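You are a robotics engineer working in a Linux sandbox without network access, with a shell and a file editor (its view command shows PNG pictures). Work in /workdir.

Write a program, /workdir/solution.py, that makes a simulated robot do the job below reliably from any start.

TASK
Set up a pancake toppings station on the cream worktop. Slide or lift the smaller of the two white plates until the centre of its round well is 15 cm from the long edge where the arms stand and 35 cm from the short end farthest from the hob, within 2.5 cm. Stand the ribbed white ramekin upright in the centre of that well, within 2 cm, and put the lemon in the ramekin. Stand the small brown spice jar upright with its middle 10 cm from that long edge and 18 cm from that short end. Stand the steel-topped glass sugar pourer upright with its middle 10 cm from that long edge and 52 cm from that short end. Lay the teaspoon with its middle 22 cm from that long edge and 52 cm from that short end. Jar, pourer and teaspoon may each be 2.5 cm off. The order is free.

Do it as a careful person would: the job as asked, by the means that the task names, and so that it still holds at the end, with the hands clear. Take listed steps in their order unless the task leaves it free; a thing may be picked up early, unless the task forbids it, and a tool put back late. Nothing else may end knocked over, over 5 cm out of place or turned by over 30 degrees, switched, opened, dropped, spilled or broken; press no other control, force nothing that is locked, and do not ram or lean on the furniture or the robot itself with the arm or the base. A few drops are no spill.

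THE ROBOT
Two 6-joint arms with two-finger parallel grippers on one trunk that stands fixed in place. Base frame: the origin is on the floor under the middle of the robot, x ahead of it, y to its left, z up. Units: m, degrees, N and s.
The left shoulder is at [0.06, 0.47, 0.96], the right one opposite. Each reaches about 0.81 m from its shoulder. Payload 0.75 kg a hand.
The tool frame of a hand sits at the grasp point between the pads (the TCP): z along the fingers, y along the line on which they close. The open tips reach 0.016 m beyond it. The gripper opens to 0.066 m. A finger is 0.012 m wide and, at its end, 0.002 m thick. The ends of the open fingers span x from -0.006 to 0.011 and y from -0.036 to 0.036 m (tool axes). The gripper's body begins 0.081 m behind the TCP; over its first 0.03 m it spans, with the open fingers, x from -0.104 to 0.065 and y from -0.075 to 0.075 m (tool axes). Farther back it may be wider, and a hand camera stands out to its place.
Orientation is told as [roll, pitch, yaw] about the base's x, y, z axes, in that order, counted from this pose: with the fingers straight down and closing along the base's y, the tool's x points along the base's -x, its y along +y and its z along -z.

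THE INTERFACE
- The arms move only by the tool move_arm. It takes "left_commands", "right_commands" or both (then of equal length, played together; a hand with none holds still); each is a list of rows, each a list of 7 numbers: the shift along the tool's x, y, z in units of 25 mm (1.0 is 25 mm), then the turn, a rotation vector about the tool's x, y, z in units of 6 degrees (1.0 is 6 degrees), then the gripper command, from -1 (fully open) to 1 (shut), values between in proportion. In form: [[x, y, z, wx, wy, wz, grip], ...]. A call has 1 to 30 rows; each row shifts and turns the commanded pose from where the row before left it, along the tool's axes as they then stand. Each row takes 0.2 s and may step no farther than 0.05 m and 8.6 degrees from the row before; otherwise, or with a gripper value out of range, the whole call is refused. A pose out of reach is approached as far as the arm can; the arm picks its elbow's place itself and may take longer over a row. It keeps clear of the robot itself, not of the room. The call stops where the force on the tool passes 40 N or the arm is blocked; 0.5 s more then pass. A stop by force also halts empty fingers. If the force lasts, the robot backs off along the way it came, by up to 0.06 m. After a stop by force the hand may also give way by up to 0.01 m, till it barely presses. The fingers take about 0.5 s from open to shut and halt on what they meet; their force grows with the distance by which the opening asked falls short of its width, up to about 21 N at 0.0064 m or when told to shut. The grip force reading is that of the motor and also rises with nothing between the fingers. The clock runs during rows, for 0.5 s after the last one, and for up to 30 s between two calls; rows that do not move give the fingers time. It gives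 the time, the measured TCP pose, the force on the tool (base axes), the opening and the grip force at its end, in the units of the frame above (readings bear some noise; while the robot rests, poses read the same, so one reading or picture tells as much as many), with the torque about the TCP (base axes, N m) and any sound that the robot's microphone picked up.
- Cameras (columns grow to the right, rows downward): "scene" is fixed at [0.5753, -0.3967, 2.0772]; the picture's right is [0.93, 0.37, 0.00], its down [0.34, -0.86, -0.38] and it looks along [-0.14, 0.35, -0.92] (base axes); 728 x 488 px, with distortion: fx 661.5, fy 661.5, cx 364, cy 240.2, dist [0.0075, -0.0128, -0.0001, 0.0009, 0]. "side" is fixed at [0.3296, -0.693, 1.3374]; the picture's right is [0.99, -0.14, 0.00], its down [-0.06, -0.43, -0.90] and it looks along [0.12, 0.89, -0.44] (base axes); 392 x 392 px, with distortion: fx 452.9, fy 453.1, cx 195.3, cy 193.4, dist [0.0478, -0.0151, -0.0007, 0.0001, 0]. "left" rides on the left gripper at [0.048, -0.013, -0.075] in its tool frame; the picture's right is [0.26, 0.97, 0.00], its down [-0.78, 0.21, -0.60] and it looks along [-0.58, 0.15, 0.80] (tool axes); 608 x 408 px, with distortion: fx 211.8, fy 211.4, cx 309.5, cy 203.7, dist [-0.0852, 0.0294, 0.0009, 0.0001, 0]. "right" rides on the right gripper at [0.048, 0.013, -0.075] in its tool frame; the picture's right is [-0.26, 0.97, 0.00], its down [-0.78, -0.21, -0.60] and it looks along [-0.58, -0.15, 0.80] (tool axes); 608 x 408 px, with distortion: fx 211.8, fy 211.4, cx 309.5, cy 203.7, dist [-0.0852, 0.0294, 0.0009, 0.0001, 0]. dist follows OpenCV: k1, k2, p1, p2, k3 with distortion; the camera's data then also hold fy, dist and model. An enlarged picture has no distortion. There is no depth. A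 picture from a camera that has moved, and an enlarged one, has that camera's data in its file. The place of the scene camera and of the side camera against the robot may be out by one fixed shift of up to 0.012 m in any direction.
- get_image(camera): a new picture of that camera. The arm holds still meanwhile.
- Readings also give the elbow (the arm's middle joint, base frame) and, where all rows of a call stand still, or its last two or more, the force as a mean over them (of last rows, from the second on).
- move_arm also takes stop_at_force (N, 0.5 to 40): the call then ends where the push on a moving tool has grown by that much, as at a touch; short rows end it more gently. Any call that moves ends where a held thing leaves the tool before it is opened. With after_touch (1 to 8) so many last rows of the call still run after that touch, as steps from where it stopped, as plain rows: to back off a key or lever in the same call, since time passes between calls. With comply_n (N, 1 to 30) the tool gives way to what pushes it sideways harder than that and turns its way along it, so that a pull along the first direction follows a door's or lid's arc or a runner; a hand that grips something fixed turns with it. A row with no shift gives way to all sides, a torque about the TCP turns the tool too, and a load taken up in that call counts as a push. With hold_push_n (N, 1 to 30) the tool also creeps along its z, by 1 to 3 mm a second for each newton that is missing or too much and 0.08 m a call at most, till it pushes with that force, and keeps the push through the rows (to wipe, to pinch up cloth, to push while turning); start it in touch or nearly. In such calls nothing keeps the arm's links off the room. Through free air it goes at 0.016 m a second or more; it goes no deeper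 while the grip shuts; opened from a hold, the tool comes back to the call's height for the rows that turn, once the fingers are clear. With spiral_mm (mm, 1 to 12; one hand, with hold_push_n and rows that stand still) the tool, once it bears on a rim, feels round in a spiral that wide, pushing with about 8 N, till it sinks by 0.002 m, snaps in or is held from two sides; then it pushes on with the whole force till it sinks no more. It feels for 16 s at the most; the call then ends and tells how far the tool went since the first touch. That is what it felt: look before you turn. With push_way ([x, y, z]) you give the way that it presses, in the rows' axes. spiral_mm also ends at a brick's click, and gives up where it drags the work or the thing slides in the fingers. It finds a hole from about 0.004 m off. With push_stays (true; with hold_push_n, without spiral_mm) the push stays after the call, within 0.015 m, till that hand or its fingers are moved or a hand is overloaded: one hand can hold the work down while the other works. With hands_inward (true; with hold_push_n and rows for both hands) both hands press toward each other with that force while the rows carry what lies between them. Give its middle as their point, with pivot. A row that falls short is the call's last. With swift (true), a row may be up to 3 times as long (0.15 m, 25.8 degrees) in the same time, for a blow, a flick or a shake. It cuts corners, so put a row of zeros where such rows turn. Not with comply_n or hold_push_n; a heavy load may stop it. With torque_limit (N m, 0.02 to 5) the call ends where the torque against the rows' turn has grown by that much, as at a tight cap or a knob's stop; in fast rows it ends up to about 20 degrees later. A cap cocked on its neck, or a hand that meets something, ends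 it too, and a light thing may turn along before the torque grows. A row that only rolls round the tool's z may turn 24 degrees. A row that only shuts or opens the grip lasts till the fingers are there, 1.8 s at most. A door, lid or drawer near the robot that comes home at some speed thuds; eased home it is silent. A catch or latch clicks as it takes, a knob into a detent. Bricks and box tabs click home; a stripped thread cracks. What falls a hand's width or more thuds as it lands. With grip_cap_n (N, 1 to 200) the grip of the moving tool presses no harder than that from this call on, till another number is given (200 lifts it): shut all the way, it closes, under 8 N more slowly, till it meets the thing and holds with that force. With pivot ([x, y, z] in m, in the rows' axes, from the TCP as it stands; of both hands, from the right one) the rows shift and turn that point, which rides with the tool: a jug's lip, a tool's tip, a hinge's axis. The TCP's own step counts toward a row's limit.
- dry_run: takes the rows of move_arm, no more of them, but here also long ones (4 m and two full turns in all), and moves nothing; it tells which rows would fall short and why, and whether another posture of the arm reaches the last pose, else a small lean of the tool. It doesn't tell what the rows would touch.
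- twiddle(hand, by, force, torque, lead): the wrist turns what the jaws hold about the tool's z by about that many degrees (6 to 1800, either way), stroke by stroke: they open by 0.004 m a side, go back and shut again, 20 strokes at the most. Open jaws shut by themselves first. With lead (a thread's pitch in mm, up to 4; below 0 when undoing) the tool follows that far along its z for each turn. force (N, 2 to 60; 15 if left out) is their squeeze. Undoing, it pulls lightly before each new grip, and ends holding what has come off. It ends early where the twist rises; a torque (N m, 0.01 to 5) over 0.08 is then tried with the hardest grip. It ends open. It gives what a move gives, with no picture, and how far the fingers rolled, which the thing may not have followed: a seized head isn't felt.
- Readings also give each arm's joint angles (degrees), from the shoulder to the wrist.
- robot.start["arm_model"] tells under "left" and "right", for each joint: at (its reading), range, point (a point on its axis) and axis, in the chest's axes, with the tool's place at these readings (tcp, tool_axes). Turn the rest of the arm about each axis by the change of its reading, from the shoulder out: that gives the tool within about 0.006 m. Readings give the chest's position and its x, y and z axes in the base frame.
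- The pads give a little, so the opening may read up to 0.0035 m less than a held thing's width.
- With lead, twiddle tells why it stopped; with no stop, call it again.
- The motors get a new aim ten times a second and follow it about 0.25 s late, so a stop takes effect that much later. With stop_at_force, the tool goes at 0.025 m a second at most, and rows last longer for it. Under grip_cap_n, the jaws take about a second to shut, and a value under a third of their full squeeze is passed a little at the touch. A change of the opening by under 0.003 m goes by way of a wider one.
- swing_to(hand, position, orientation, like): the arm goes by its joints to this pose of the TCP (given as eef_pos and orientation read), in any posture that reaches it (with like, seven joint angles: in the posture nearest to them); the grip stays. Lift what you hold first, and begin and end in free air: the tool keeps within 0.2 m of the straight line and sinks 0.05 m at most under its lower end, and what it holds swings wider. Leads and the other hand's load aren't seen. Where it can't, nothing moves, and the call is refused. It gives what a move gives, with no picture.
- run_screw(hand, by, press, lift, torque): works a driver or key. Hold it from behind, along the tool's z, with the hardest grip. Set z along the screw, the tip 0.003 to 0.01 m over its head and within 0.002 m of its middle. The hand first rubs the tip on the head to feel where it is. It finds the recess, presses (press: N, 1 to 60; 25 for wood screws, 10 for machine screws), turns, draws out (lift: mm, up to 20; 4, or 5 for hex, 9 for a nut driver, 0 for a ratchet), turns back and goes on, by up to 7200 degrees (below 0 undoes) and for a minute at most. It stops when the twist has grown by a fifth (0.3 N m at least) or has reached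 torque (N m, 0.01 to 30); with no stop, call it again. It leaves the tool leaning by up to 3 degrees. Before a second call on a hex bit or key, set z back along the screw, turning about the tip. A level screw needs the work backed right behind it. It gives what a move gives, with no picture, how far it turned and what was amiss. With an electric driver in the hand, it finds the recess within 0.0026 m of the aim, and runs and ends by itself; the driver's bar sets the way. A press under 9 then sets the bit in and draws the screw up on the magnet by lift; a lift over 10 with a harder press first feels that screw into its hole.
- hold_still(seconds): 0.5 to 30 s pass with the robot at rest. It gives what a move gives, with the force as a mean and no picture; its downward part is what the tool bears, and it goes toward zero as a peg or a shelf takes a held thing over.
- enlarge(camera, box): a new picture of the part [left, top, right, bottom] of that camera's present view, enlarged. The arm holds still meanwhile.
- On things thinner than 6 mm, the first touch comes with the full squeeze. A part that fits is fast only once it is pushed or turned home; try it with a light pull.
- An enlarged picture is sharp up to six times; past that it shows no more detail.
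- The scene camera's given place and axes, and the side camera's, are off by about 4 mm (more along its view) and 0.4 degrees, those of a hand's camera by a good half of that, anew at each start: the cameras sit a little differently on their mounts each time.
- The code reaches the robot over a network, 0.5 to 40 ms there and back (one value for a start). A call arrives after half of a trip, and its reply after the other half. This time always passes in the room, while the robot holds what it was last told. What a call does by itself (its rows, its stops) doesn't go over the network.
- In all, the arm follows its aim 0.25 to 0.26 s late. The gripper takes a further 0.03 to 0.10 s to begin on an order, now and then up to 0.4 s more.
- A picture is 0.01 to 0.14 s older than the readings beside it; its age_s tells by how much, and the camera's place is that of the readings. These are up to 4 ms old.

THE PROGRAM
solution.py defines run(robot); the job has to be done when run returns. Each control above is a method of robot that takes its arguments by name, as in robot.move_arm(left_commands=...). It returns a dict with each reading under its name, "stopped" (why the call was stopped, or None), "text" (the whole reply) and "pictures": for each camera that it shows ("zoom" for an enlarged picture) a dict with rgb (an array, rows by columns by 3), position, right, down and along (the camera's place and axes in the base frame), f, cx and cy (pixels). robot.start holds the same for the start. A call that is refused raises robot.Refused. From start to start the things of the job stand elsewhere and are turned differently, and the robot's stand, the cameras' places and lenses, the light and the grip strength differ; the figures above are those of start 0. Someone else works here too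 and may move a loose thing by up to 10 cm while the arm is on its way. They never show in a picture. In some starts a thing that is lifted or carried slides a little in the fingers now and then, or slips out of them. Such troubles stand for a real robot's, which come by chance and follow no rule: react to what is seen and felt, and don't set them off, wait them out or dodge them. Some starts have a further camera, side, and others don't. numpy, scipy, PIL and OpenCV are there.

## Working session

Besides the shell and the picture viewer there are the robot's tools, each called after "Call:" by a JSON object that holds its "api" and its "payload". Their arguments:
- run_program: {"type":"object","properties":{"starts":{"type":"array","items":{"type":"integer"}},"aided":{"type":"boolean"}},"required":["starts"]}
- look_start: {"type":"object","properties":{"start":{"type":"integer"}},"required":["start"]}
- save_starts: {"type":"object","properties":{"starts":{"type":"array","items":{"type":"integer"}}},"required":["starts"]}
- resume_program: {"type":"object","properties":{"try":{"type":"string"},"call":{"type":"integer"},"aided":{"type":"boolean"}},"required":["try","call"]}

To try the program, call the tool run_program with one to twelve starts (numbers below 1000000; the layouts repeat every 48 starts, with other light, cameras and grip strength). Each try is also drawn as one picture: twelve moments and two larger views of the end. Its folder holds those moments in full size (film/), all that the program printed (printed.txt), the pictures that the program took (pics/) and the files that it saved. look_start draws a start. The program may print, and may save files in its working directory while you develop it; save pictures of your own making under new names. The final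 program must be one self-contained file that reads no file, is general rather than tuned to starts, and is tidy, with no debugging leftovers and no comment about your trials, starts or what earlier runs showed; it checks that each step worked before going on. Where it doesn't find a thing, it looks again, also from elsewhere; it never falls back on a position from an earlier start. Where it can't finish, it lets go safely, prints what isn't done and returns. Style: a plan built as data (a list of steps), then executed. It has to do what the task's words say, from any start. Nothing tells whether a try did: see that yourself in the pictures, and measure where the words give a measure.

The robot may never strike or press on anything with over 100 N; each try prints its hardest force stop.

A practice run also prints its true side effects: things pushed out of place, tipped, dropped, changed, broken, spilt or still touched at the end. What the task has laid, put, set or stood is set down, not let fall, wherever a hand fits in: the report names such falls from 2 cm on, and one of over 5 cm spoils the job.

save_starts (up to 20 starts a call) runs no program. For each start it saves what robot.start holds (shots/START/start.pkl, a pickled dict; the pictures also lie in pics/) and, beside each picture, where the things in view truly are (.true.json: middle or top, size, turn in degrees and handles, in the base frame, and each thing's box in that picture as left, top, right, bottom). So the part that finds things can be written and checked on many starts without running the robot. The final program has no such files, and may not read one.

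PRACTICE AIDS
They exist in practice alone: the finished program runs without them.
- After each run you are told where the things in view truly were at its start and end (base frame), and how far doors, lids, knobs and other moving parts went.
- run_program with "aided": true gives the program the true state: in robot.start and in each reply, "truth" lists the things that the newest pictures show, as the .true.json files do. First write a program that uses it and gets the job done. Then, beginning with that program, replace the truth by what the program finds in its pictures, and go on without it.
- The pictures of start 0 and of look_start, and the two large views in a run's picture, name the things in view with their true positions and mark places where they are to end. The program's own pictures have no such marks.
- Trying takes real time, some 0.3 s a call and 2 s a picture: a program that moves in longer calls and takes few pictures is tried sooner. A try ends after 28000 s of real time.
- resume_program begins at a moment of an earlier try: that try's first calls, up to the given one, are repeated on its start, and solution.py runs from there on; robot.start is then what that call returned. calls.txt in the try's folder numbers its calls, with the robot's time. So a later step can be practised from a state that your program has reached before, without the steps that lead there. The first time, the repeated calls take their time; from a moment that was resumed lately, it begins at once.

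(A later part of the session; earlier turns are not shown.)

```bash
cd /workdir && cat src/e_arm.py src/f_ways.py
```

```text
# ---------------------------------------------------------------- the arms

OPEN = 0.066
DOWN = turn(1, np.pi)   # fingers straight down
FRICTION = np.array([0.16, 1.0, 0.4, 0.2, 0.25, 0.2]) * DEG     # how far each joint trails its aim
JOINT_RANGE = np.array([[-170, -150, 24, -110, 15, -150], [170, -11, 150, 110, 121, 150]]) * DEG
EASY_RANGE = np.array([[-120, -120, 50, -30, 35, -50], [120, -18, 125, 30, 105, 50]]) * DEG
STRETCHED = 35 * DEG        # with the elbow straighter than this, friction alone may read as a large force
TRAVEL_Z = TOP_Z + 0.17     # an empty hand crosses the worktop wholly above this


class Setback(Exception):
    """A step cannot go on as it was planned."""


def hand_balls(opening):
    """The room a hand takes, as centres in its tool frame and radii. The fingers come first, from their ends."""
    finger = [(0.003, 0.002, 0.011, 0.005), (0.002, 0.005, 0.0, 0.009), (0, 0.010, -0.016, 0.014),
              (0, 0.015, -0.04, 0.023), (0, 0.017, -0.065, 0.028)]
    fingers = [(x, side * y, z, r) for x, y, z, r in finger for side in (-1, 1)]
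    rail = [(x, y, -0.098, 0.022) for x in (-0.012, 0.012) for y in (-0.06, -0.03, 0.03, 0.06)]
    cameras = [(0.05, -0.013, -0.078, 0.017), (0.05, 0.013, -0.078, 0.017), (-0.075, 0, -0.11, 0.036)]
    balls = np.array(fingers + rail + cameras + [(0, 0, -0.125, 0.04), (0, 0, -0.19, 0.047)])
    spread = np.sign(balls[:, :3]) * [0, 0.5, 0] * (np.arange(len(balls)) < len(fingers))[:, None]
    return balls[:, :3] + np.multiply.outer(opening, spread), balls[:, 3]


def fingertip_outline(side, eye):
    """Points and tangents on the outline that an open finger's end shows to the hand camera (tool frame)."""
    corners = np.array([(12.1, 11, -4), (8.2, 2, 16), (8.2, 0.3, 16), (-1.7, 0.3, 16), (-12, 3, -14)]) / 1000
    corners = (corners + [0, OPEN / 2, 0]) * [1, side, 1]
    lines = [edge_line(*corners[[i, j][::side]], eye, 14) for i, j in ((0, 1), (2, 3), (3, 4))]
    return np.vstack([points[1:-1] for points, _ in lines]), -np.vstack([tangents[1:-1] for _, tangents in lines])


class Arm:
    """One arm. Its poses are true ones, in the map's frame: the readings plus the error that its camera finds."""

    def __init__(self, robot, side):
        self.robot, self.side = robot, side
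        self.sign = 1 if side == "left" else -1
        model = robot.start["arm_model"][side]
        joints = np.array([model["point"][i] for i in (1, 3, 5)] + [model["tcp"]])
        self.shoulder = joints[0] + robot.start["chest position"]
        self.lengths = norm(np.diff(joints, axis=0))
        self.error = np.zeros(9)    # six joint offsets and a shift
        self.doubt = np.diag(np.r_[np.array([1, 1, 1, 2.5, 2.5, 2.5]) * DEG, 0.012, 0.012, 0.003] ** 2)
        self.read(robot.start)
        self.aim = self.pose
        self.opening = OPEN
        self.lead = np.zeros(6)
        self.heading = np.zeros(6)
        self.corner = None
        self.looked_at = None
        self.mount = np.linalg.inv(self.pose) @ View(robot.start["pictures"][side]).pose
        self.mount[:3, 3] = 0.048, -0.013 * self.sign, -0.076

    def read(self, reply):
        pose = shift(reply[f"{self.side}_eef_pos"])
        pose[:3, :3] = Rotation.from_euler("xyz", reply[f"{self.side}_orientation"], degrees=True).as_matrix()
        self.joints = self.inverse(pose @ DOWN)
        self.width = reply[f"{self.side}_gripper_width"]

    # -- kinematics

    def forward(self, joints):
        pose = shift(self.shoulder)
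        upper, fore, hand = self.lengths
        for k, (axis, length) in enumerate(((2, 0), (1, upper), (1, fore), (0, 0), (1, 0), (0, hand))):
            pose = pose @ turn(axis, joints[..., k]) @ shift([length, 0, 0])
        return pose @ turn(1, np.pi / 2)

    def wrist(self, poses):
        return poses[..., :3, 3] - self.lengths[2] * poses[..., :3, 2] - self.shoulder

    def inverse(self, poses):
        upper, fore, _ = self.lengths
        wrist = self.wrist(poses)
        swing = np.arctan2(wrist[..., 1], wrist[..., 0])
        elbow = np.arccos(np.clip((norm(wrist) ** 2 - upper ** 2 - fore ** 2) / (2 * upper * fore), -1, 1))
        pitch = -np.arcsin(unit(wrist)[..., 2]) - np.arctan2(fore * np.sin(elbow), upper + fore * np.cos(elbow))
        m = turn(1, -pitch - elbow) @ turn(2, -swing) @ poses @ turn(1, -np.pi / 2)
        return np.stack([swing, pitch, elbow, np.arctan2(m[..., 1, 0], -m[..., 2, 0]),
                         np.arccos(np.clip(m[..., 0, 0], -1, 1)), np.arctan2(m[..., 0, 1], m[..., 0, 2])], -1)

    def pose_with(self, error):
        return shift(error[6:]) @ self.forward(self.joints + error[:6])

    @property
    def pose(self):
        return self.pose_with(self.error)

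    def joints_for(self, poses):
        return self.inverse(shift(-self.error[6:]) @ poses) - self.error[:6]

    def strain(self, poses):
        """How awkward the poses are for the arm: 0 when easy, 1 or more near a limit, infinite past it."""
        joints = self.joints_for(poses)
        excess = ((joints[..., None, :] - EASY_RANGE) / (JOINT_RANGE - EASY_RANGE)).max(-2).clip(0)
        stretch = (STRETCHED - joints[..., 2]).clip(0) / (5 * DEG)
        return np.where(excess.max(-1) > 1, np.inf, (excess ** 2).sum(-1) + stretch)

    def within_reach(self, poses, reach=0.592):
        """The poses drawn in level toward the shoulder until the wrist is no farther from it than that."""
        wrist = self.wrist(poses) - self.error[6:]
        outward = wrist * [1, 1, 0]
        excess = norm(outward) - np.sqrt(np.maximum(reach ** 2 - wrist[..., 2] ** 2, 0))
        return shift(-np.maximum(excess, 0)[..., None] * unit(outward)) @ poses

    def above(self, poses):
        """The poses raised to travelling height."""
        balls, radii = hand_balls(OPEN)
        lowest = (poses[..., 2, :3] @ balls.T - radii).min(-1) + poses[..., 2, 3]
        return self.within_reach(shift(np.maximum(TRAVEL_Z - lowest, 0)[..., None] * UP) @ poses, 0.565)

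    def balls(self, poses, opening):
        """The room that hand and forearm take at each of the poses, as centres and radii."""
        swing, pitch = self.inverse(poses)[:, :2].T
        elbow = (turn(2, swing) @ turn(1, pitch))[:, :3, 0] * self.lengths[0]
        forearm = self.shoulder + np.linspace(self.wrist(poses), elbow, 6, axis=1)[:, 1:4]
        centres, radii = hand_balls(opening)
        return np.hstack([apply(poses, centres), forearm]), np.r_[radii, [0.04] * 3]

    def on_worktop(self, points):
        """The points as distances from the long edge, from the short end and from the top."""
        return (points - self.corner[:3, 3]) @ self.corner[:3, :3]

    def facing(self, x, y, z, tilt=0.0):
        """The pose at a point with the hand turned away from the shoulder."""
        bearing = np.arctan2(y - self.shoulder[1], x - self.shoulder[0])
        return shift([x, y, z]) @ turn(2, bearing) @ turn(1, -tilt) @ DOWN

    # -- motion

    def send(self, aims, **options):
        rows = []
        for aim in aims:
            twist = twist_between(self.aim, aim)
            count = int(max(norm(twist[:3]) / 0.048, norm(twist[3:]) / (8.3 * DEG))) + 1
            for _ in range(count):
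                local = twist.reshape(2, 3) @ self.aim[:3, :3] / count / [[0.025], [6 * DEG]]
                rows.append(local.ravel().tolist() + [float(1 - 2 * self.opening / OPEN)])
                self.aim = nudge(self.aim, twist / count)
        for first in range(0, len(rows), 30):
            reply = self.robot.move_arm(**{f"{self.side}_commands": rows[first:first + 30]}, **options)
            self.read(reply)
            if reply["stopped"] or "out of reach" in reply["text"]:
                self.aim = self.forward(self.joints)
                raise Setback(reply["stopped"] or "out of reach")

    def follow(self, path, speed, free=True):
        """Go along the path. After a move through free air, what lies between aim and reading is the new lead."""
        for _ in range(8):
            try:
                self.play(path, speed)
                break
            except Setback as stop:
                if "force" not in str(stop) or self.joints[2] > STRETCHED:
                    raise
                reached = norm(path[:, :3, 3] - self.pose[:3, 3]).argmin()
                path = straight(self.pose, *path[min(reached + 1, len(path) - 1):])
        else:
            raise Setback("the arm does not get on")
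        if free:
            self.lead = twist_between(self.forward(self.joints + FRICTION * self.heading), self.aim)
        LOG('  mv', self.side[0], path[-1][:3, 3].round(3), 'err', (twist_between(path[-1], self.pose) * [1e3, 1e3, 1e3, 57, 57, 57]).round(1), 'q', (self.joints / DEG).round(), 'lead', (self.lead[:3] * 1e3).round(), 'h', self.heading[1:3].round(1), '' if free else 'contact', 'F', np.round(_D.last[self.side + '_contact_force']))

    def play(self, path, speed):
        """Send the path in stretches that start and end gently, with each joint's aim ahead by its friction."""
        joints = self.joints_for(self.within_reach(path, 0.596))
        seconds = np.maximum(norm(np.diff(path[:, :3, 3], axis=0)) / speed, norm(np.diff(joints, axis=0)) / 0.5)
        clock = np.r_[0, np.cumsum(seconds + 1e-6)]
        stretches = np.linspace(0, clock[-1], int(clock[-1] / 5) + 2)
        before = self.joints
        for begin, end in zip(stretches, stretches[1:]):
            phase = np.linspace(0, 1, int((end - begin) / 0.2) + 4)[1:]
            aims = []
            for moment in begin + (end - begin) * phase ** 2 * (3 - 2 * phase):
                now = np.array([np.interp(moment, clock, column) for column in joints.T])
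                self.heading = np.clip(self.heading + (now - before) / (0.2 * DEG), -1, 1)
                aims.append(nudge(self.forward(now + FRICTION * self.heading), self.lead))
                before = now
            self.send(aims)

    def settle(self, pose, within):
        """Close in on the pose, without bearing down on what may be in the way."""
        lowered = 0.0
        for _ in range(4):
            miss = pose[:3, 3] - self.pose[:3, 3]
            lowered -= miss[2]
            if norm(miss) < within or lowered > 0.02:
                break
            self.follow(straight(self.pose, pose), 0.03)
        if norm(pose[:3, 3] - self.pose[:3, 3]) > within + 0.01:
            raise Setback("the hand does not get to its place")

    def touch_down(self, pose, newtons=4):
        """Come to just over the pose, then sink until the hand presses lightly on what is under it."""
        self.follow(straight(self.pose, shift(0.003 * UP) @ pose), 0.03, free=False)
        for rows in (10, 5, 5, 5, 5):
            height = self.pose[2, 3]
            self.send([self.aim] * rows, hold_push_n=newtons, push_way=(-self.aim[2, :3]).tolist())
            sunk = height - self.pose[2, 3]
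            self.aim = shift(-(sunk + 0.003) * UP) @ self.aim
            LOG('  sunk', round(sunk * 1e3, 1), 'off', ((self.pose - pose)[:3, 3] * 1e3).round(1), _D.last[self.side + '_contact_force'])
            if sunk < 0.001:
                return
        raise Setback("the hand finds nothing to bear on")

    def go(self, pose, speed=0.08, within=0.01):
        self.follow(straight(self.pose, pose), speed)
        self.settle(pose, within)

    def travel(self, pose):
        """Rise, then cross over everything to the pose at travelling height."""
        ends = self.inverse(self.above(np.array([self.pose, pose])))
        path = self.above(self.forward(np.linspace(*ends, 30)))
        if norm(path[0, :3, 3] - self.pose[:3, 3]) > 0.01:
            self.follow(straight(self.pose, path[0]), 0.1)
        self.follow(straight(self.pose, *path[1:]), 0.14)

    def park(self):
        """Leave the worktop, so that the scene camera sees all of it."""
        pose = self.facing(0.14, 0.2 * self.sign, TOP_Z + 0.25)
        if not self.heading.any():
            self.follow(straight(self.pose, self.above(shift(0.04 * UP) @ self.pose)), 0.08)
        if norm(self.pose[:3, 3] - pose[:3, 3]) > 0.03:
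            self.travel(pose)

    def grip(self, opening):
        self.opening = opening
        self.send([self.aim] * 3)
        LOG('  grip', self.side[0], round(opening, 4), '->', self.width)

    # -- the hand camera

    def picture(self):
        """A picture in the tool frame, with the fingers masked."""
        view = View(self.robot.get_image(camera=self.side)["pictures"][self.side]).seen_from(self.mount)
        if self.looked_at is None:
            view.pose = self.mount = self.find_mount(view)
        finger = np.array([(-4, 0, 16), (8, 0, 16), (8, 3, 16), (16, 25, -35), (28, 4, -45), (28, 30, -45),
                           (30, 30, -70), (-28, 5, -60), (-28, 5, -90)]) / 1000 + [0, self.width / 2, 0]
        return view.without(finger, finger * [1, -1, 1], margin=6)

    def find_mount(self, view):
        """Where the camera sits on the hand, from the open fingertips."""
        def seen(x):
            return view.seen_from(nudge(self.mount, x * np.repeat([0.003, 0.005], 3)))

        x = np.zeros(6)
        for reach in (14, 4, 3):
            matches = [seen(x).match(*fingertip_outline(side, view.eye), -4 * BRIGHT, reach) for side in (-1, 1)]
            if not all(m and m.score > 0.4 for m in matches):
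                return self.mount
            x = robust_fit(lambda y: [m.misfit(seen(y)) for m in matches], x, reach)[0]
        LOG('  mount', self.side[0], (x * 3).round(1), [round(m.score, 2) for m in matches])
        return seen(x).pose

    def look(self, things, load=()):
        """Take a picture and find the hand's place in it from the worktop's edges and the things.

        The load, which is the parts of what the hand holds in its tool frame, may hide some of these.
        """
        whole = self.picture()
        view = whole.without(*load, margin=12)
        first = self.looked_at is None
        travelled = 0 if first else min(1, 0.15 + 2 * norm(self.joints - self.looked_at))
        self.looked_at = self.joints
        self.doubt += np.diag((travelled * np.r_[np.repeat([0.25, 0.6], 3) * DEG, [0.001] * 3]) ** 2)
        spread = np.linalg.cholesky(self.doubt)

        def seen(x):
            return view.seen_from(self.pose_with(self.error + spread @ x) @ self.mount)

        x, doubt = np.zeros(9), np.eye(9)
        view = seen(x)
        view.balance(self.corner)
        for reach in (28, 10, 4, 3) if first else (12, 5, 3):
            now = seen(x)
            matches = now.match_worktop(self.corner, reach, things)
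            matches += [m for t in things for m in now.match_thing(t, reach, things) if m.score > CLEAR_SCORE]
            if matches:
                x, doubt = robust_fit(lambda y: [m.misfit(at) for at in [seen(y)] for m in matches], x, reach)
        view = seen(x)
        LOG('  look', self.side[0], 'jump', (twist_between(self.pose, self.pose_with(self.error + spread @ x)) * [1e3, 1e3, 1e3, 57, 57, 57]).round(1), 'n', len(matches), 'res', [float(np.median(abs(m.misfit(view))).round(1)) for m in matches if len(m.points)], 'e', ((self.error + spread @ x) * ([57] * 6 + [1e3] * 3)).round(1))
        self.error, self.doubt = self.error + spread @ x, spread @ doubt @ spread.T
        view.usable = whole.usable
        SNAP(view, things)
        return view


# ---------------------------------------------------------------- choosing a way

HOVER = 0.075   # the hand comes in along its fingers from this far off
CARRY_LIFT = 0.024
WORST_COST = 9.0    # poses that cost more are not considered


@dataclass(frozen=True)
class Grip:
    """How the hand takes a kind of thing. Angles are in degrees here."""
    points: tuple           # the places on it that the fingers may take, the best first: x, y, z, opening asked
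    opening: float          # the least on the way in and out
    held: tuple = (0, 0)    # least and greatest opening, beyond that asked, with the thing in the fingers
    depth: float = 0.0      # of the taken place beyond the TCP
    tilt: float = 60        # greatest tilt of the fingers about the closing line
    leans: tuple = (0,)     # slopes of the closing line
    skew: float = 0.0       # how far the closing line may be from square to a long thing
    touches: bool = False   # the fingertips go down until they touch


GRIPS = {
    "plate": Grip(((0.035, 0, 0.007, 0), (0, 0, 0.007, 0), (0.075, 0, 0.014, 0)), 0.01,
                  depth=0.016, tilt=45, touches=True),
    "ramekin": Grip(((0, 0.042, 0.037, 0),), 0.036, (0.001, 0.016), tilt=45),
    "jar": Grip(((0, 0, 0.062, 0),), OPEN, (0.031, 0.048), tilt=70),
    "pourer": Grip(((0, 0, 0.112, 0),), OPEN, (0.044, 0.064), tilt=70),
    "lemon": Grip(((0, 0, 0.0283, 0),), OPEN, (0.044, 0.063), depth=0.007, leans=tuple(range(-40, 41, 10)), skew=22),
    "spoon": Grip(((-0.05, 0, 0.001, 0.005), (-0.02, 0, 0.001, 0.004), (0, 0, 0.001, 0.0035)), 0.028, (0.0008, 0.008),
                  depth=0.016, tilt=55, leans=(-20, -10, 0, 10, 20), skew=62, touches=True),
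}


@dataclass
class Way:
    """How an arm moves a thing."""
    cost: float
    arm: Arm
    result: Thing       # the thing as it will then lie
    take: np.ndarray    # the hand's pose for taking it
    put: np.ndarray     # and for leaving it
    hold: np.ndarray    # its pose in the hand
    opening: float
    closing: float


def backed(poses, distance):
    return poses @ shift([0, 0, -distance])


def squeeze(gap, least, enough):
    """Cost of a narrow gap: 0 when it is enough, 1 at the least, infinite below that."""
    return np.where(gap < least, np.inf, ((enough - gap).clip(0) / (enough - least)) ** 2)


def foot_gap(kind, poses, obstacles):
    """The gap between a thing, at each of the poses, and the nearest of the obstacles."""
    foot = np.array([(x, 0, 0, r) for x, r in kind.footprint])
    return (cylinder_distance(apply(poses, foot[:, :3]), cylinders_of(obstacles)) - foot[:, 3]).min(-1)


class Holds:
    """All the ways in which a hand may have a kind of thing, as parallel arrays, in the thing's frame."""

    def __init__(self, name):
        self.grip = grip = GRIPS[name]
        spin, self.tilt, self.lean, point, flip = grid(np.arange(-180, 180, 10), np.arange(-20, grip.tilt + 1, 5),
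                                                       grip.leans, range(len(grip.points)), (0, 1))
        self.contact = 2 * point + flip
        self.spins = turn(2, spin * DEG)
        points = np.array(grip.points)[point]
        hand = (turn(2, flip * np.pi) @ turn(0, self.lean * DEG) @ turn(1, -self.tilt * DEG)
                @ DOWN @ shift([-0.003, 0, -grip.depth]))
        self.hands = shift(points[:, :3]) @ hand
        self.takes = self.spins @ self.hands if name == "ramekin" else shift(points[:, :3]) @ self.spins @ hand
        self.closings, self.openings = points[:, 3], np.full(len(spin), grip.opening)
        self.cost = (self.tilt / grip.tilt) ** 2 / 2 + (self.lean / (14 if grip.touches else 56)) ** 2 + 0.3 * point
        self.take_cost = self.cost + (1.5 * squeeze(grip.skew - abs(spin), 0, grip.skew) if grip.skew else 0)
        if name == "spoon":
            for opening in np.linspace(grip.opening, OPEN, 7):
                self.openings[self.finger_gap(name) < 0.004] = opening
            self.take_cost += squeeze(self.finger_gap(name), 0, 0.004)

    def finger_gap(self, name):
        balls, radii = hand_balls(self.openings)
        return (cylinder_distance(apply(self.takes, balls), Thing(name, np.zeros(3)).cylinders()) - radii).min(1)

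    def price(self, arm, poses, cost, openings, obstacles):
        """The cost plus that of coming down to each pose: strain of the arm, nearness to the worktop and to things."""
        cost = np.where(norm(arm.wrist(poses) - arm.error[6:]) < arm.lengths[:2].sum(), cost, np.inf)
        k = cost < WORST_COST
        cost[k] += arm.strain(poses[k])
        k = cost < WORST_COST
        cost[k] += 0.3 * arm.strain(arm.above(backed(poses[k], HOVER)))
        k = cost < WORST_COST
        balls, radii = arm.balls(poses[k], np.broadcast_to(openings, k.shape)[k])
        heights = balls[..., 2] - radii
        cost[k] += squeeze(heights[:, 8:].min(1) - TOP_Z, 0.004, 0.02)
        if not self.grip.touches:
            cost[k] += squeeze(heights[:, :8].min(1) - TOP_Z, 0.001, 0.008)
        swept = (balls - np.multiply.outer(np.linspace(0, HOVER, 4), poses[k, None, :3, 2])).astype(np.float32)
        cost[k] += squeeze(WORK_AREA[1] - (arm.on_worktop(balls)[..., 1] + radii)[:, :-3].max(1), 0, 0.03)
        for thing in obstacles:
            low = heights.min(0, initial=np.inf) < thing.at[2] + thing.kind.height + 0.03
            gap = (cylinder_distance(swept[:, :, low], thing.cylinders()) - radii[low]).min((0, 2), initial=np.inf)
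            cost[k] += 2 * squeeze(gap, *((0.008, 0.035) if thing.kind.height > 0.08 else (0.001, 0.02)))
        return np.where(cost < WORST_COST, cost, np.inf)


holds_of = lru_cache(Holds)


def slide_way(arm, thing, goal, others):
    """The cheapest way for the arm to press on the thing and draw it straight to the goal, or None."""
    holds, move = holds_of(thing.name), goal - thing.at
    around = [t for t in others if not thing.bears(t)]
    gaps = foot_gap(thing.kind, shift(np.linspace(thing.at, goal, 9)), around)
    takes = shift(thing.at) @ turn(2, np.arctan2(move[1], move[0])) @ holds.takes
    cost = 2 * holds.cost + 2 * squeeze(gaps[1:].min() - min(gaps[0] - 0.005, 0), 0.002, 0.02)
    cost = holds.price(arm, takes, cost, holds.openings, others)
    cost = holds.price(arm, shift(move) @ takes, cost, holds.openings, around)
    k = cost.argmin()
    if not np.isfinite(cost[k]):
        return None
    return Way(cost[k], arm, replace(thing, at=goal), takes[k], shift(move) @ takes[k], np.linalg.inv(holds.takes[k]),
               holds.openings[k], holds.openings[k])


def carry_way(arm, thing, goal, others):
    """The cheapest way for the arm to carry the thing to the goal, or None."""
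    if any(thing.bears(t) for t in others):
        return None
    holds = holds_of(thing.name)
    beside = [t for t in others if not t.bears(thing)]
    takes = thing.pose @ holds.takes
    take_cost = holds.price(arm, takes, holds.take_cost, holds.openings, beside)
    i = np.argsort(take_cost)[:min(400, np.isfinite(take_cost).sum())]
    if thing.name == "spoon":
        # The closing fingers swing it square to themselves.
        swung = takes[i] @ np.linalg.inv(holds.hands[i])
        tight = min(foot_gap(thing.kind, thing.pose, beside) - 0.005, 0)
        take_cost[i] += squeeze(foot_gap(thing.kind, swung, beside) - tight, 0.002, 0.02)

    around = [t for t in others if not (t.bears(replace(thing, at=goal)) and goal[2] > t.at[2] + 0.005)]
    # The lemon is longer than the ramekin is wide: it goes in one end first, between level, steep fingers.
    upended = thing.name == "lemon" and len(around) < len(others)
    style = holds.contact if upended else holds.contact + 10 * holds.lean + 1000 * holds.tilt
    lies = shift(goal) @ holds.spins
    put_cost = np.where(np.isin(style, style[i]), holds.cost, np.inf)
    j = np.isfinite(put_cost)
    put_cost[j] += 2 * squeeze(foot_gap(thing.kind, lies[j], around), 0.008, 0.03)
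    puts = lies @ holds.hands
    put_cost = holds.price(arm, puts, put_cost, holds.grip.opening, around)
    j = np.flatnonzero(np.isfinite(put_cost))

    a, b = np.nonzero(style[i, None] == style[j])
    swivel = abs(arm.inverse(takes[i])[a, 3::2] - arm.inverse(puts[j])[b, 3::2]).sum(1) / (130 * DEG)
    i, j = i[a], j[b]
    cost = take_cost[i] + put_cost[j] + np.where(swivel > 1, np.inf, swivel ** 2 / 2)
    if upended:
        tipped = abs(holds.tilt[i] - holds.tilt[j])
        cost += (tipped / 35 - 1) ** 2 + (holds.lean[j] / 8) ** 2 + (holds.tilt[j] / 35) ** 4
    if not np.isfinite(cost).any():
        return None
    i, j = i[cost.argmin()], j[cost.argmin()]
    way = Way(cost.min(), arm, Thing(thing.name, goal, yaw_of(lies[j])), takes[i], puts[j],
              np.linalg.inv(holds.hands[i]), holds.openings[i], holds.closings[i])
    way.cost += carry_route(way, way.take, others)[0]
    return way if way.cost < 2 * WORST_COST else None


def carry_route(way, start, others):
    """The cost and the poses of a path from just over the start to just over the way's end.

    It keeps the thing low and over the worktop, and goes round others where it can.
    """
    arm, kind = way.arm, way.result.kind
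    twist, phase = twist_between(start, way.put), np.linspace(0, 1, 36)
    direct = np.array([nudge(start, twist * p) for p in phase])
    foot = np.array([(x, 0, kind.height / 2, r) for x, r in kind.footprint])
    direct[:, 2, 3] -= apply(direct @ way.hold, foot[:, :3])[..., 2].min(1) - kind.height / 2 - TOP_Z
    sideways = unit(np.cross(UP, twist[:3]))

    def gaps(path, thing):
        """The gap to the thing from the load at each pose of the path, level and upward."""
        load, cylinders = apply(path @ way.hold, foot[:, :3]), thing.cylinders()
        level = (norm(load[:, :, None, :2] - cylinders[:, :2]) - cylinders[:, 2] - foot[:, 3:]).min((1, 2))
        return level, load[..., 2].min(1) - kind.height / 2 - cylinders[0, 3]

    def route(early, late, clears):
        bend = 3 * phase * (1 - phase) * (early * (1 - phase) + late * phase)
        path = shift(bend[:, None] * sideways) @ direct
        along = np.r_[0, np.cumsum(norm(np.diff(path[:, :3, 3], axis=0)))]
        margin = np.minimum(0.025, 0.003 + 0.4 * np.minimum(along, along[-1] - along))
        lift = np.zeros(len(path))
        for level, upward in (gaps(path, t) for t in others if t.kind.height < clears):
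            lift = np.maximum(lift, -upward * (level < margin))
        lift = (lift - abs(along[:, None] - along)).max(1)
        path = arm.within_reach(shift((lift + CARRY_LIFT)[:, None] * UP) @ path)
        balls, radii = arm.balls(path, GRIPS[way.result.name].held[1])
        gap = np.min([(cylinder_distance(balls, cylinders_of(others)) - radii).min(1)]
                     + [np.maximum(*gaps(path, t)) for t in others], axis=0)
        inland = arm.on_worktop((path @ way.hold)[:, :3, 3])[:, :2].min(1)
        danger = (0.8 * margin - gap).max() / 0.008, (min(0.07, inland[0]) - inland.min()) / 0.01
        cost = along[-1] * (1 + 60 * lift.mean()) + 5 * lift.max() + 0.2 * np.minimum(arm.strain(path), 100).mean()
        return cost + (np.maximum(danger, 0) ** 2).sum() - norm(twist[:2]), path

    best = route(0, 0, 0.08)
    for step, clears in ((0.06, 0.08), (0.15, 0.08), (0.1, np.inf)):
        if best[0] > (0.3 if step < 0.1 else 1.0):
            best = min(best, *map(route, *grid(*[step * np.arange(-2, 3)] * 2, clears)), key=lambda r: r[0])
    return best
```

```bash
cd /workdir && cat src/g_job.py src/h_plan.py
```

```text
# ---------------------------------------------------------------- doing the job

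class Station:
    """The robot at the worktop, and what it knows of the things there."""

    def __init__(self, robot):
        self.robot = robot
        self.arms = [Arm(robot, "left"), Arm(robot, "right")]
        self.scene = None
        self.corner = None
        self.things = {}
        self.lost = None    # the thing that a hand camera last failed to see, where it was looked for

    def others(self, name):
        return [t for t in self.things.values() if t.name != name]

    # -- seeing

    def survey(self):
        """With the hands out of the way, find the worktop and the things anew."""
        self.things = {}
        for arm in self.arms:
            arm.park()
        if self.corner is None:
            self.scene = View(self.robot.get_image(camera="scene")["pictures"]["scene"])
            self.corner = self.arms[0].corner = self.arms[1].corner = find_corner(self.scene)
        if self.corner is None:
            raise Setback("the worktop's corner is not to be seen")
        area = np.column_stack(grid((0, WORK_AREA[0]), (0, WORK_AREA[1]), (0, 0.1)))
        pixels = self.scene.project(apply(self.corner, area)).clip(0, self.scene.rgb.shape[1::-1])
        box = [int(v) for v in (*pixels.min(0), *pixels.max(0))]
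        view = View(self.robot.enlarge(camera="scene", box=box)["pictures"]["zoom"]).seen_from(self.scene.pose)
        view.balance(self.corner)
        self.seek(view)
        SNAP(view, list(self.things.values()))
        for arm in self.arms:
            if arm.looked_at is None or len(self.things) < len(KINDS):
                self.seek(self.overview(arm))
        CHECK(self, *self.things.values())

    def seek(self, view):
        for name in KINDS:
            if name not in self.things and (thing := find_thing(view, self.corner, name, self.others(name))):
                self.things[name] = thing

    def overview(self, arm):
        """Look over the worktop from the arm's side of it."""
        x, y, _ = apply(self.corner, np.array([[0.04, 0.35 + 0.2 * arm.sign, 0]]))[0]
        arm.travel(arm.facing(x, y, TOP_Z + 0.23, 10 * DEG))
        view = arm.look(self.others(None))
        arm.park()
        return view

    def watch(self, arm, thing):
        """Find the hand's place anew and make sure that the thing is still where it was."""
        view = arm.look(self.others(None))
        give = np.array([0.003, 0.003, 0.002, 0, 0, 0.1])
        pose, score = view.fit_pose(thing, thing.pose, give, (6, 3), self.others(None))
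        LOG('  sight', thing.name, 'moved', ((pose[:3, 3] - thing.at) * 1000).round(1), 'score', round(score, 2))
        confirmed = self.lost and self.lost.name == thing.name and norm(self.lost.at - thing.at) < 0.006
        if (score < 0.33 or norm(pose[:3, 3] - thing.at) > 0.012) and not confirmed:
            self.lost = thing
            raise Setback(f"the {thing.name} is not where it was")

    def watch_load(self, way):
        """Find the hand's place anew, and the thing's place in the hand. Returns the way, set right for that."""
        arm, thing = way.arm, way.result
        view = arm.look(self.others(thing.name), [apply(way.hold, cloud) for cloud, _ in thing.kind.parts])
        self.check_held(way)
        give = np.array([0.008, 0.002, 0.008, 0.02, 0.1, 0.02])
        hold, score = view.seen_from(arm.mount).fit_pose(thing, way.hold, give, (30, 10, 4))
        LOG('  in hand', (twist_between(way.hold, hold) * np.repeat([1e3, 57], 3)).round(), round(score, 2))
        if score < 0.33 or thing.name == "spoon":
            return way
        middle = thing.kind.height / 2 * UP[None]
        slid = apply(way.put @ hold, middle)[0] - apply(way.put @ way.hold, middle)[0]
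        return replace(way, hold=hold, put=shift(-slid) @ way.put)

    def check_held(self, way):
        least, greatest = GRIPS[way.result.name].held
        if not least < way.arm.width - way.closing < greatest:
            raise Setback(f"the {way.result.name} is not in the fingers")

    # -- handling

    def move(self, way):
        """Do one step. Whatever happens, the hand ends empty and above everything."""
        try:
            self.reach_for(way)
            (self.slide if way.closing == way.opening else self.carry)(way)
        finally:
            self.let_go(way.arm, GRIPS[way.result.name].opening)

    def reach_for(self, way):
        """Bring the hand to the thing, with an eye on it on the way in."""
        arm, thing, take = way.arm, self.things[way.result.name], way.take
        arm.travel(backed(take, HOVER))
        arm.look(self.others(None))
        for back in (HOVER, 0.045, 0.025):
            arm.go(arm.within_reach(backed(take, back)), 0.06, within=back / 6)
            self.watch(arm, thing)
        if way.opening < OPEN:
            arm.grip(way.opening)
        arm.settle(backed(take, 0.02), 0.0025)
        if GRIPS[thing.name].touches:
            arm.touch_down(take)
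        else:
            arm.go(take, 0.03, within=0.004)
        PEEK(arm)

    def let_go(self, arm, opening):
        """Open the fingers, draw them back and rise."""
        if arm.opening < opening - 0.007:
            arm.grip(opening)
        if arm.pose[2, 3] < TRAVEL_Z - 0.02:
            arm.follow(straight(arm.pose, backed(arm.pose, HOVER)), 0.04)
        PEEK(arm)
        arm.travel(arm.pose)
        arm.grip(OPEN)

    def slide(self, way):
        arm = way.arm
        pressed = shift(-0.008 * UP) @ arm.pose
        end = shift(way.put[:3, 3] - way.take[:3, 3]) @ pressed
        arm.follow(straight(pressed, end), 0.04, free=False)
        short = (end - arm.pose)[:3, 3] * [1, 1, 0]
        arm.follow(straight(end, shift(short.clip(-0.01, 0.01)) @ end), 0.03, free=False)
        arm.go(shift(0.03 * UP) @ arm.pose, 0.04)

    def carry(self, way):
        arm, thing = way.arm, way.result
        arm.grip(way.closing)
        self.check_held(way)
        # Of what the hand has missed its aim by, the closing fingers undo all that is across the pads.
        missed = nudge(np.eye(4), twist_between(np.eye(4), np.linalg.inv(way.take) @ arm.pose) * [1, 0, 1, 0, 1, 0])
        way = replace(way, put=way.put @ missed, hold=np.linalg.inv(missed) @ way.hold)
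        try:
            way = self.bring_over(way)
        except Setback as trouble:
            if "left the tool" not in str(trouble):
                self.check_held(way)
                arm.touch_down(arm.pose)
            raise
        if thing.name == "lemon" and thing.at[2] > TOP_Z + 0.005:
            # The fingers fit between lemon and ramekin only with their tips, so they stop just inside the rim.
            middle = apply(way.put @ way.hold, thing.kind.height / 2 * UP[None])[0]
            put = shift(thing.at + 0.038 * UP - middle) @ way.put
            arm.go(shift(0.02 * UP) @ put, 0.03, within=0.003)
            arm.follow(straight(arm.pose, put), 0.02, free=False)
            PEEK(arm)
            arm.grip(0.061)
        else:
            arm.go(shift(0.016 * UP) @ way.put, 0.03, within=0.003)
            arm.touch_down(way.put, 3)
            PEEK(arm)

    def bring_over(self, way):
        """Carry the thing to just over its goal, a stretch at a time. Returns the way as it then stands."""
        arm, others = way.arm, self.others(way.result.name)
        arm.go(carry_route(way, arm.pose, others)[1][0], 0.04, within=0.006)
        for _ in range(12):
            way = self.watch_load(way)
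            PEEK(arm, False, way.hold)
            if norm((arm.pose - arm.within_reach(shift(0.05 * UP) @ way.put))[:2, 3]) < 0.02:
                return way
            route = carry_route(way, arm.pose, others)[1]
            LOG('  route', round(carry_route(way, arm.pose, others)[0], 1), (((route @ way.hold)[::5, 2, 3] - TOP_Z) * 1000).round())
            stretches = int(norm(np.diff(route[:, :2, 3], axis=0)).sum() / 0.09) + 1
            stretch = route[1:len(route) // stretches + 1]
            arm.follow(straight(arm.pose, *stretch), 0.05)
            arm.settle(stretch[-1], 0.007)
        raise Setback(f"the {way.result.name} does not get to its place")


# ---------------------------------------------------------------- the plan

@dataclass(frozen=True)
class Step:
    name: str
    place: object       # distances from the long edge and from the short end, or the dish that it goes in
    tolerance: float
    slides: bool = False

    def goal(self, corner, things):
        if isinstance(self.place, str):
            return things[self.place].at + KINDS[self.place].floor * UP
        return apply(corner, np.array([[*self.place, 0]]))[0]

    def miss(self, corner, things):
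        """How far the thing is from its goal; infinite if that cannot be seen."""
        if self.name not in things or (isinstance(self.place, str) and self.place not in things):
            return np.inf
        return norm((things[self.name].at - self.goal(corner, things))[:2])


PLAN = [
    Step("plate", (0.15, 0.35), 0.025, slides=True),
    Step("spoon", (0.22, 0.52), 0.025),
    Step("pourer", (0.10, 0.52), 0.025),
    Step("ramekin", "plate", 0.02),
    Step("jar", (0.10, 0.18), 0.025),
    Step("lemon", "ramekin", 0.025),
]
EASY_COST = 3.0
MOVE_COST = 1.5
UNDONE_COST = 25.0
TRIES_PER_THING = 7


def cheapest(ways):
    return min(filter(None, ways), key=lambda way: way.cost, default=None)


def after(things, way):
    """The things as they will lie after the way is gone."""
    old, new = things[way.result.name], way.result
    borne = {name: replace(t, at=t.at + new.at - old.at) for name, t in things.items() if old.bears(t)}
    return {**things, **borne, new.name: new}


def neighbours(thing, goal, things):
    """The other things that may be in the way where a thing is, where it goes or between."""
    line = np.linspace(thing.at, goal, 3)
    return [t for t in things.values() if t is not thing
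            and norm(line - t.at).min() < thing.kind.radius + t.kind.radius + 0.04 + 1.2 * t.kind.height]


class Scheduler:
    """Puts the open steps in an order that the arms can follow, setting a thing aside first where that helps."""

    def __init__(self, station, steps):
        self.arms, self.corner, self.steps = station.arms, station.corner, steps
        self.known = {}

    def pending(self, things):
        return [step for step in self.steps if 0.65 * step.tolerance < step.miss(self.corner, things) < np.inf]

    def way(self, step, things, goal):
        thing = things[step.name]
        near = neighbours(thing, goal, things)
        key = (*goal.round(3), *((t.name, *t.at.round(3), t.yaw if t.kind.discs else 0) for t in [thing, *near]))
            find = slide_way if step.slides else carry_way
            self.known[key] = cheapest(find(arm, thing, goal, near) for arm in self.arms)

    def direct_ways(self, things):
        pending = self.pending(things)
        for step in pending:
            if step.place not in [s.name for s in pending]:
                yield from filter(None, [self.way(step, things, step.goal(self.corner, things))])

    def ways_aside(self, step, things):
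        """Ways to some well spread free spots near a thing."""
        thing = things[step.name]
        spots = apply(self.corner, np.column_stack(grid(np.arange(0.09, 0.4, 0.02), np.arange(0.07, 0.7, 0.02), 0)))
        others = [t for t in things.values() if t is not thing and not thing.bears(t)]
        width = max(radius for _, radius in thing.kind.footprint)
        spots = spots[cylinder_distance(spots, cylinders_of(others)) > width + 0.025]
        spots = spots[norm(spots - thing.at) > 0.03]
        for _ in range(8 if step.slides else 16):
            if len(spots):
                spot = spots[(norm(spots - thing.at) + norm(spots - step.goal(self.corner, things))).argmin()]
                spots = spots[norm(spots - spot) > (0.03 if step.slides else 0.06)]
                yield from filter(None, [self.way(step, things, spot)])

    def complete(self, things, ways, limit=np.inf):
        """Add to the ways, each time the first easy step or else the cheapest. Returns the whole cost and the ways."""
        for way in ways:
            things = after(things, way)
        while True:
            cost, left = sum(way.cost + MOVE_COST for way in ways), len(self.pending(things))
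            if cost + MOVE_COST * left >= limit:
                return np.inf, ways
            easy = (way for way in self.direct_ways(things) if way.cost < EASY_COST)
            way = next(easy, None) or cheapest(self.direct_ways(things))
            if way is None:
                return cost + UNDONE_COST * left, ways
            things, ways = after(things, way), ways + [way]

    def schedule(self, things):
        cost, ways = self.complete(things, [])
        easy = [way.result.name for way in ways if way.cost < EASY_COST]
        involved = {t.name for step in self.pending(things) if step.name not in easy
                    for t in [things[step.name], *neighbours(things[step.name], step.goal(self.corner, things), things)]}
        movable = [step for step in self.steps if step.name in involved and np.isfinite(step.miss(self.corner, things))]
        for firsts in [self.direct_ways(things)] * bool(movable) + [self.ways_aside(step, things) for step in movable]:
            for first in firsts:
                other = self.complete(things, [first], cost - 0.1)
                if other[0] < cost - 0.1:
                    cost, ways = other
        return ways


def run(robot):
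    station = Station(robot)
    tries = {step.name: 0 for step in PLAN}
    for _ in range(30):
        try:
            station.survey()
            steps = [step for step in PLAN if tries[step.name] < TRIES_PER_THING]
            ways = Scheduler(station, steps).schedule(station.things)
            if not ways:
                break
            LOG('STEP', ways[0].result.name, WAY(station, ways[0]))
            tries[ways[0].result.name] += 1
            station.move(ways[0])
        except Setback as trouble:
            LOG('SETBACK', trouble)
            print(f"Looking again: {trouble}.")
    for step in PLAN:
        if step.miss(station.corner, station.things) > step.tolerance:
            print(f"Not done: the {step.name} is not at its place.")
```

```bash
cd /workdir && cat build.py dev/devtail.py sm lg dev/ed.py dev/p1.py
```

```text
import sys,glob,re
s=''.join(open(f).read() for f in sorted(glob.glob('/workdir/src/*.py')))
if 'final' in sys.argv: s=''.join(l for l in s.splitlines(True) if not re.match(r'\s*(LOG|SNAP|CHECK|PEEK)\(',l))
else: s+=''.join(open(f).read() for f in sys.argv[1:])+open('/workdir/dev/devtail.py').read()
compile(s,'s','exec'); open('/workdir/solution.py','w').write(s); print(len(s.splitlines()),'lines')


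# ================= development only
import pickle, traceback, time
np.set_printoptions(suppress=True, linewidth=250)
_N={'side plate':'plate','ramekin':'ramekin','spice jar':'jar','sugar pourer':'pourer','lemon':'lemon','teaspoon':'spoon'}
class _D: f=None; truth={}; n=0; t=0; c0=None; fmax=0; snaps=[]
def LOG(*a):
    _D.f.write(f'{_D.n:3d} {_D.t:5.0f} '+' '.join(map(str,a))+'\n'); _D.f.flush()
def SNAP(view,things):
    _D.snaps.append(dict(n=_D.n,pose=view.pose,things=[(t.name,t.at,t.yaw) for t in things],truth=dict(_D.truth),usable=np.packbits(view.usable>0)))
def WAY(st,w):
    def d(P): return f'tilt {np.arccos(-P[2,2])/DEG:.0f} lean {np.arcsin(P[2,1])/DEG:.0f} q{(w.arm.joints_for(P)/DEG).round().astype(int)}'
    t=st.things[w.result.name]; L=np.linalg.inv(t.pose)@w.take
    return f'{w.arm.side} cost {w.cost:.1f} to {apply(np.linalg.inv(st.corner),w.result.at[None])[0,:2].round(2)} skew {np.arctan(L[0,1]/L[1,1])/DEG:.0f} x {(L[0,3]+.016*L[0,2])*1e3:.0f} op {w.opening*1e3:.0f} | {d(w.take)} | {d(w.put)}'
def PEEK(arm,pic=True,hold=None):
    if _D.c0 is None: return
    if pic: arm.robot.get_image(camera=arm.side)
    near=min(_D.truth,key=lambda k:norm(np.array(_D.truth[k]['centre'])-arm.pose[:3,3])); T=_D.truth[near]
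    _D.snaps.append(dict(n=-_D.n,hand=arm.pose,hold=hold,mount=arm.mount,width=arm.width,truth=dict(_D.truth),name=near))
    LOG('  peek',near,T['centre'],'tilt',T.get('tilt'),'yaw',T.get('yaw'),T.get('foot_top_z'),'hand',(arm.pose[:3,3]+_D.off).round(3),'w',arm.width)
def CHECK(st,*things):
    _D.corner=st.corner
    o=[]
    for t in things:
        loc=apply(np.linalg.inv(st.corner),t.at[None])[0]; s=f'{t.name} {(loc*1000).round().astype(int)}'
        if _D.c0 is not None and t.name in _D.truth:
            _D.off=np.r_[_D.c0+[.2,.3]-apply(st.corner,np.array([[.2,.3,0]]))[0,:2],0]
            T=_D.truth[t.name]; s+=f' e{((loc[:2]-(T["centre"][:2]-_D.c0))*1000).round().astype(int)}'
            if t.kind.discs: s+=f' y{wrap(2*(t.yaw-T["yaw"]*DEG))/2/DEG:.0f}'
        o.append(s)
    LOG('  CHECK' if len(things)==1 else 'SURVEY',*o)
class _Spy:
    def __init__(s,r):
        s._r=r; s.start=r.start; s.Refused=r.Refused; s._see(r.start)
        if 'plate' in _D.truth: _D.c0=np.array(_D.truth['plate']['centre'][:2])-[.11,.45]
    def _see(s,r):
        _D.t=r.get("t",_D.t); _D.last=r
        for t in r.get('truth') or []:
            if t['name'] in _N:
                n=_N[t['name']]; old=_D.truth.get(n,t); _D.truth[n]=t; d=np.array(t['centre'])-old['centre']
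                if norm(d)>.008 and n!=getattr(_D,'held',None): LOG('MOVED',n,(d*1e3).round(),'to',t['centre'],'yaw',old.get('yaw'),t.get('yaw'),'tilt',t.get('tilt'))
        for h in('left','right'):
            f=norm(np.array(r.get(h+'_contact_force',[0.])))
            if f>33: LOG('  force',h,round(f))
        if r.get('stopped'): LOG('STOPPED',r['stopped'])
        for l in r.get('text','').split('\n'):
            if 'sound' in l or 'heard' in l: LOG('SOUND',l)
    def __getattr__(s,k):
        def call(**kw):
            r=getattr(s._r,k)(**kw); _D.n+=1; s._see(r); return r
        return call
def _wrap(f,before):
    def g(s,*a):
        if before: _D.held=a[0].result.name
        try: return f(s,*a)
        finally:
            if not before: _D.held=None
    return g
Station.carry=_wrap(Station.carry,1); Station.slide=_wrap(Station.slide,1); Station.survey=_wrap(Station.survey,0)
def print(*a,_p=print):
    if not a[0].startswith('Looking'): _p(*a)
def _result():
    T=_D.truth; G=dict(plate=(.15,.35),jar=(.1,.18),pourer=(.1,.52),spoon=(.22,.52)); G={k:_D.c0+v for k,v in G.items()}
    G['ramekin']=T['plate']['centre'][:2]; G['lemon']=T['ramekin']['centre'][:2]
    LOG('RESULT',*[f"{k[:3]} {norm(np.array(T[k]['centre'][:2])-G[k])*1e3:.0f}"+(f"/t{T[k]['tilt']:.0f}" if T[k].get('tilt',0)>(25 if k=='spoon' else 2) else '') for k in G],'z',T['lemon']['centre'][2])
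_run=run
def run(robot):
    _D.f=open('log.txt','w')
    try: _run(_Spy(robot))
    except Exception: LOG('CRASH',traceback.format_exc()); print(traceback.format_exc())
    if _D.c0 is not None: _result()
    pickle.dump(dict(snaps=_D.snaps,corner=getattr(_D,'corner',None),c0=_D.c0),open('snaps.pkl','wb'))
#!/usr/bin/env python3
import sys,glob,re
for d in sorted(glob.glob('runs/'+sys.argv[1]),key=lambda d:(d[:8],int(d.split('start')[1]))):
    o=[]
    for l in open(d+'/log.txt'):
        w=l.split()
        if len(w)<3: continue
        if w[2]=='STEP': o.append(f'{w[0]}:{w[3][:3]}{w[4][0].upper()}')
        elif w[2]=='SETBACK':
            t=' '.join(w[3:]); k=[v for a,v in (('not in the fingers','miss'),('not where','unseen'),('been moved','moved'),('left the','slip'),('force','force'),('reach','reach'),('blocked','blocked')) if a in t]
            o.append('!'+(k[0] if k else t[:30]))
        elif w[2]=='MOVED' and len(sys.argv)>2: o.append(f'<{w[0]} {w[3][:3]} '+re.sub(r'[\s.]+',' ',l[l.index('[')+1:l.index(']')]).strip()+'>')
        elif w[2] in('RESULT','CRASH'): o.append('\n    '+' '.join(w[2:]))
    print(d[5:].replace('start',''),' '.join(o))
#!/bin/bash
# lg RUN PATTERN [from to]
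for d in runs/$1; do echo "== $d"; awk -v a=${3:-0} -v b=${4:-9999} '($1+0>=a && $1+0<=b) || $1+0==0' $d/log.txt | grep -E "$2" | sed -E 's/^ *([0-9]+) +[0-9]+ /\1 /; s/  */ /g; s/\. / /g; s/\[ /[/g; s/\.? ?\]/]/g; s/stopped in //; s/\(the readings.*//; s/; the commanded pose.*//' | cut -c1-${W:-200}; done
import glob
def _p(p): return glob.glob(f'/workdir/src/{p}_*.py')[0] if len(p)==1 else p
def sub(p,a,b,new):
    p=_p(p); s=open(p).read(); i=s.index(a); j=s.index(b,i) if b else len(s); open(p,'w').write(s[:i]+new+s[j:])
def rep(p,a,b):
    p=_p(p); s=open(p).read(); assert s.count(a)==1,(a,s.count(a)); open(p,'w').write(s.replace(a,b))
from lib import *
s_=open('dev/devtail.py').read(); exec(s_[s_.index('def WAY'):s_.index('def PEEK')])
class R: pass
def station(s):
    r=R(); r.start=pickle.load(open(f'shots/{s}/start.pkl','rb')); st=Station(r); T=shot_truth(s)
    st.corner=shift([*(np.array(T['plate']['centre'][:2])-[.11,.45]),.85])
    st.arms[0].corner=st.arms[1].corner=st.corner
    st.things={n:Thing(n,np.r_[t['centre'][:2],.85],t['yaw']*DEG*bool(KINDS[n].discs)) for n,t in T.items()}; return st
def sim(st,s,show='-'):
    out=''; t0=time.time(); LOGS.clear(); worst=0
    for k in range(12):
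        sc=Scheduler(st,PLAN); ws=sc.schedule(st.things)
        if not ws: break
        w=ws[0]; n=w.result.name; step=[p for p in PLAN if p.name==n][0]; worst=max(worst,w.cost)
        out+=f' {n[:3]}{"*" if norm(w.result.at-step.goal(st.corner,st.things))>.001 else ""} {w.arm.side[0]}{w.cost:.1f}'
        if show in('v',n): LOG('   ',n,WAY(st,w))
        st.things=after(st.things,w)
    left=[p.name for p in sc.pending(st.things)]
    if left or k>6 or worst>3 or show!='-': print(s,out,left or '',round(time.time()-t0,1),flush=True)
    if LOGS: print('\n'.join(LOGS))
if __name__=='__main__':
    for s in map(int,sys.argv[2:]) if sys.argv[2:] else range(36): sim(station(s),s,sys.argv[1])
```

```bash
cd /workdir && cat dev/e3.py && ./lg '011*start8' 'STOPPED|grip|sunk' | head -50
```

```text
def run(robot):
    st=Station(robot); st.survey(); arm=st.arms[0]; rng=np.random.default_rng(int(abs(robot.start['left_eef_pos'][0])*1e5))
    opts=[(-0.05,0.005),(-0.05,0),(-0.035,0.0045),(-0.035,0),(-0.02,0.0035),(0,0.003)]
    for k in list(rng.permutation(6))+list(rng.permutation(6)):
        x,w=opts[k]; st.survey(); T=_D.truth['spoon']
        th=st.things['spoon']=Thing('spoon',np.r_[T['centre'][:2],.85]-_D.off,T['yaw']*DEG); st.lost=th
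        GRIPS['spoon']=replace(GRIPS['spoon'],points=((x,0,.001,w),),held=(0.001,0.012)); holds_of.cache_clear(); h=holds_of('spoon')
        sk=abs(np.array([yaw_of(s) for s in h.spins]))/DEG
        h.cost=((h.tilt-rng.choice([25,45]))/15)**2+(h.lean/10)**2; h.take_cost=np.where(np.isfinite(h.take_cost),h.cost+((sk-rng.choice([20,50]))/25)**2,np.inf)
        way=carry_way(arm,th,apply(st.corner,np.array([[0.31,0.48,0]]))[0],st.others('spoon'))
        if not way: LOG('RES',x,'no way'); continue
        n0=len(_D.snaps); e=''
        try: st.move(way)
        except Setback as err: e=str(err)[-32:]
        P=[p for p in _D.snaps[n0:] if p['n']<0]
        LOG('RES',x,w,'t0',T['tilt'],' '.join(WAY(st,way).split('] ')[1].split()[i] for i in(0,1,7,8,10)),[(round(p['width']*1e3,1),p['truth']['spoon']['tilt']) for p in P[1:2]+P[-2:]],e)
== runs/011_start8
23 grip l 0.0533 -> 0.053
27 sunk 3.3 off [3.2 -1.9 0.9] [-3.3, 1.6, 8.5]
28 sunk 0.0 off [3.2 -1.9 0.9] [1.2, 0.0, 10.4]
30 grip l 0.0 -> 0.0085
39 sunk 4.7 off [1.7 -1.6 -1.3] [-1.8, 0.7, 6.7]
40 sunk 0.1 off [1.7 -1.6 -1.4] [2.2, -3.6, 8.8]
42 grip l 0.028 -> 0.0286
47 grip l 0.066 -> 0.066
58 grip l 0.0407 -> 0.0411
61 sunk 0.2 off [1.3 -3 5.9] [-7.4, 2.4, 9.7]
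63 grip l 0.0 -> 0.0017
70 sunk 8.9 off [3.9 -0.5 -0.5] [0.8, -1.2, 8.7]
71 sunk 0.0 off [3.9 -0.5 -0.5] [-0.4, -0.9, 7.2]
73 grip l 0.028 -> 0.0275
78 grip l 0.066 -> 0.0656
89 grip l 0.0407 -> 0.0405
92 sunk -0.1 off [1 -2.8 3.6] [-14.3, 8.8, 8.7]
94 STOPPED row 1 (left hand): the force on the tool passed its limit at 40 N 
95 grip l 0.028 -> 0.0282
100 grip l 0.066 -> 0.066
111 grip l 0.0343 -> 0.034
114 sunk 2.0 off [2.2 -1.9 1.3] [-6.6, 3.3, 9.0]
115 sunk -0.0 off [2.2 -1.9 1.3] [-8.0, 4.2, 9.5]
117 grip l 0.0045 -> 0.0075
123 sunk 9.9 off [1.9 -1.8 -0] [-1.3, 0.7, 6.6]
124 sunk 0.0 off [1.9 -1.8 -0] [2.3, -2.6, 9.9]
126 grip l 0.028 -> 0.0286
131 grip l 0.066 -> 0.066
142 grip l 0.0407 -> 0.0411
145 sunk 2.8 off [2.4 -2.4 0.5] [0.3, -1.4, 9.7]
146 sunk -0.0 off [2.4 -2.4 0.5] [-0.3, -0.3, 9.8]
148 grip l 0.003 -> 0.0044
149 STOPPED row 6 (left hand): the held thing left the tool
150 grip l 0.028 -> 0.0279
155 grip l 0.066 -> 0.066
166 grip l 0.047 -> 0.0469
169 sunk 2.5 off [0.8 -1.1 2.4] [1.1, -4.1, 8.6]
170 sunk 0.1 off [0.7 -1 2.3] [4.1, -6.7, 9.3]
172 grip l 0.005 -> 0.0085
178 sunk 8.9 off [2.5 -0.3 -0.6] [3.0, -4.1, 9.7]
179 sunk -0.0 off [2.4 -0.3 -0.6] [1.3, -3.0, 7.8]
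181 grip l 0.028 -> 0.0275
186 grip l 0.066 -> 0.0656
197 grip l 0.0597 -> 0.0595
200 sunk 1.7 off [3 -0.1 0.8] [-9.4, 5.1, 10.3]
201 sunk 0.1 off [3.1 -0.1 0.7] [-8.9, 5.0, 9.6]
203 grip l 0.003 -> 0.0037
204 grip l 0.028 -> 0.0282
209 grip l 0.066 -> 0.066
```

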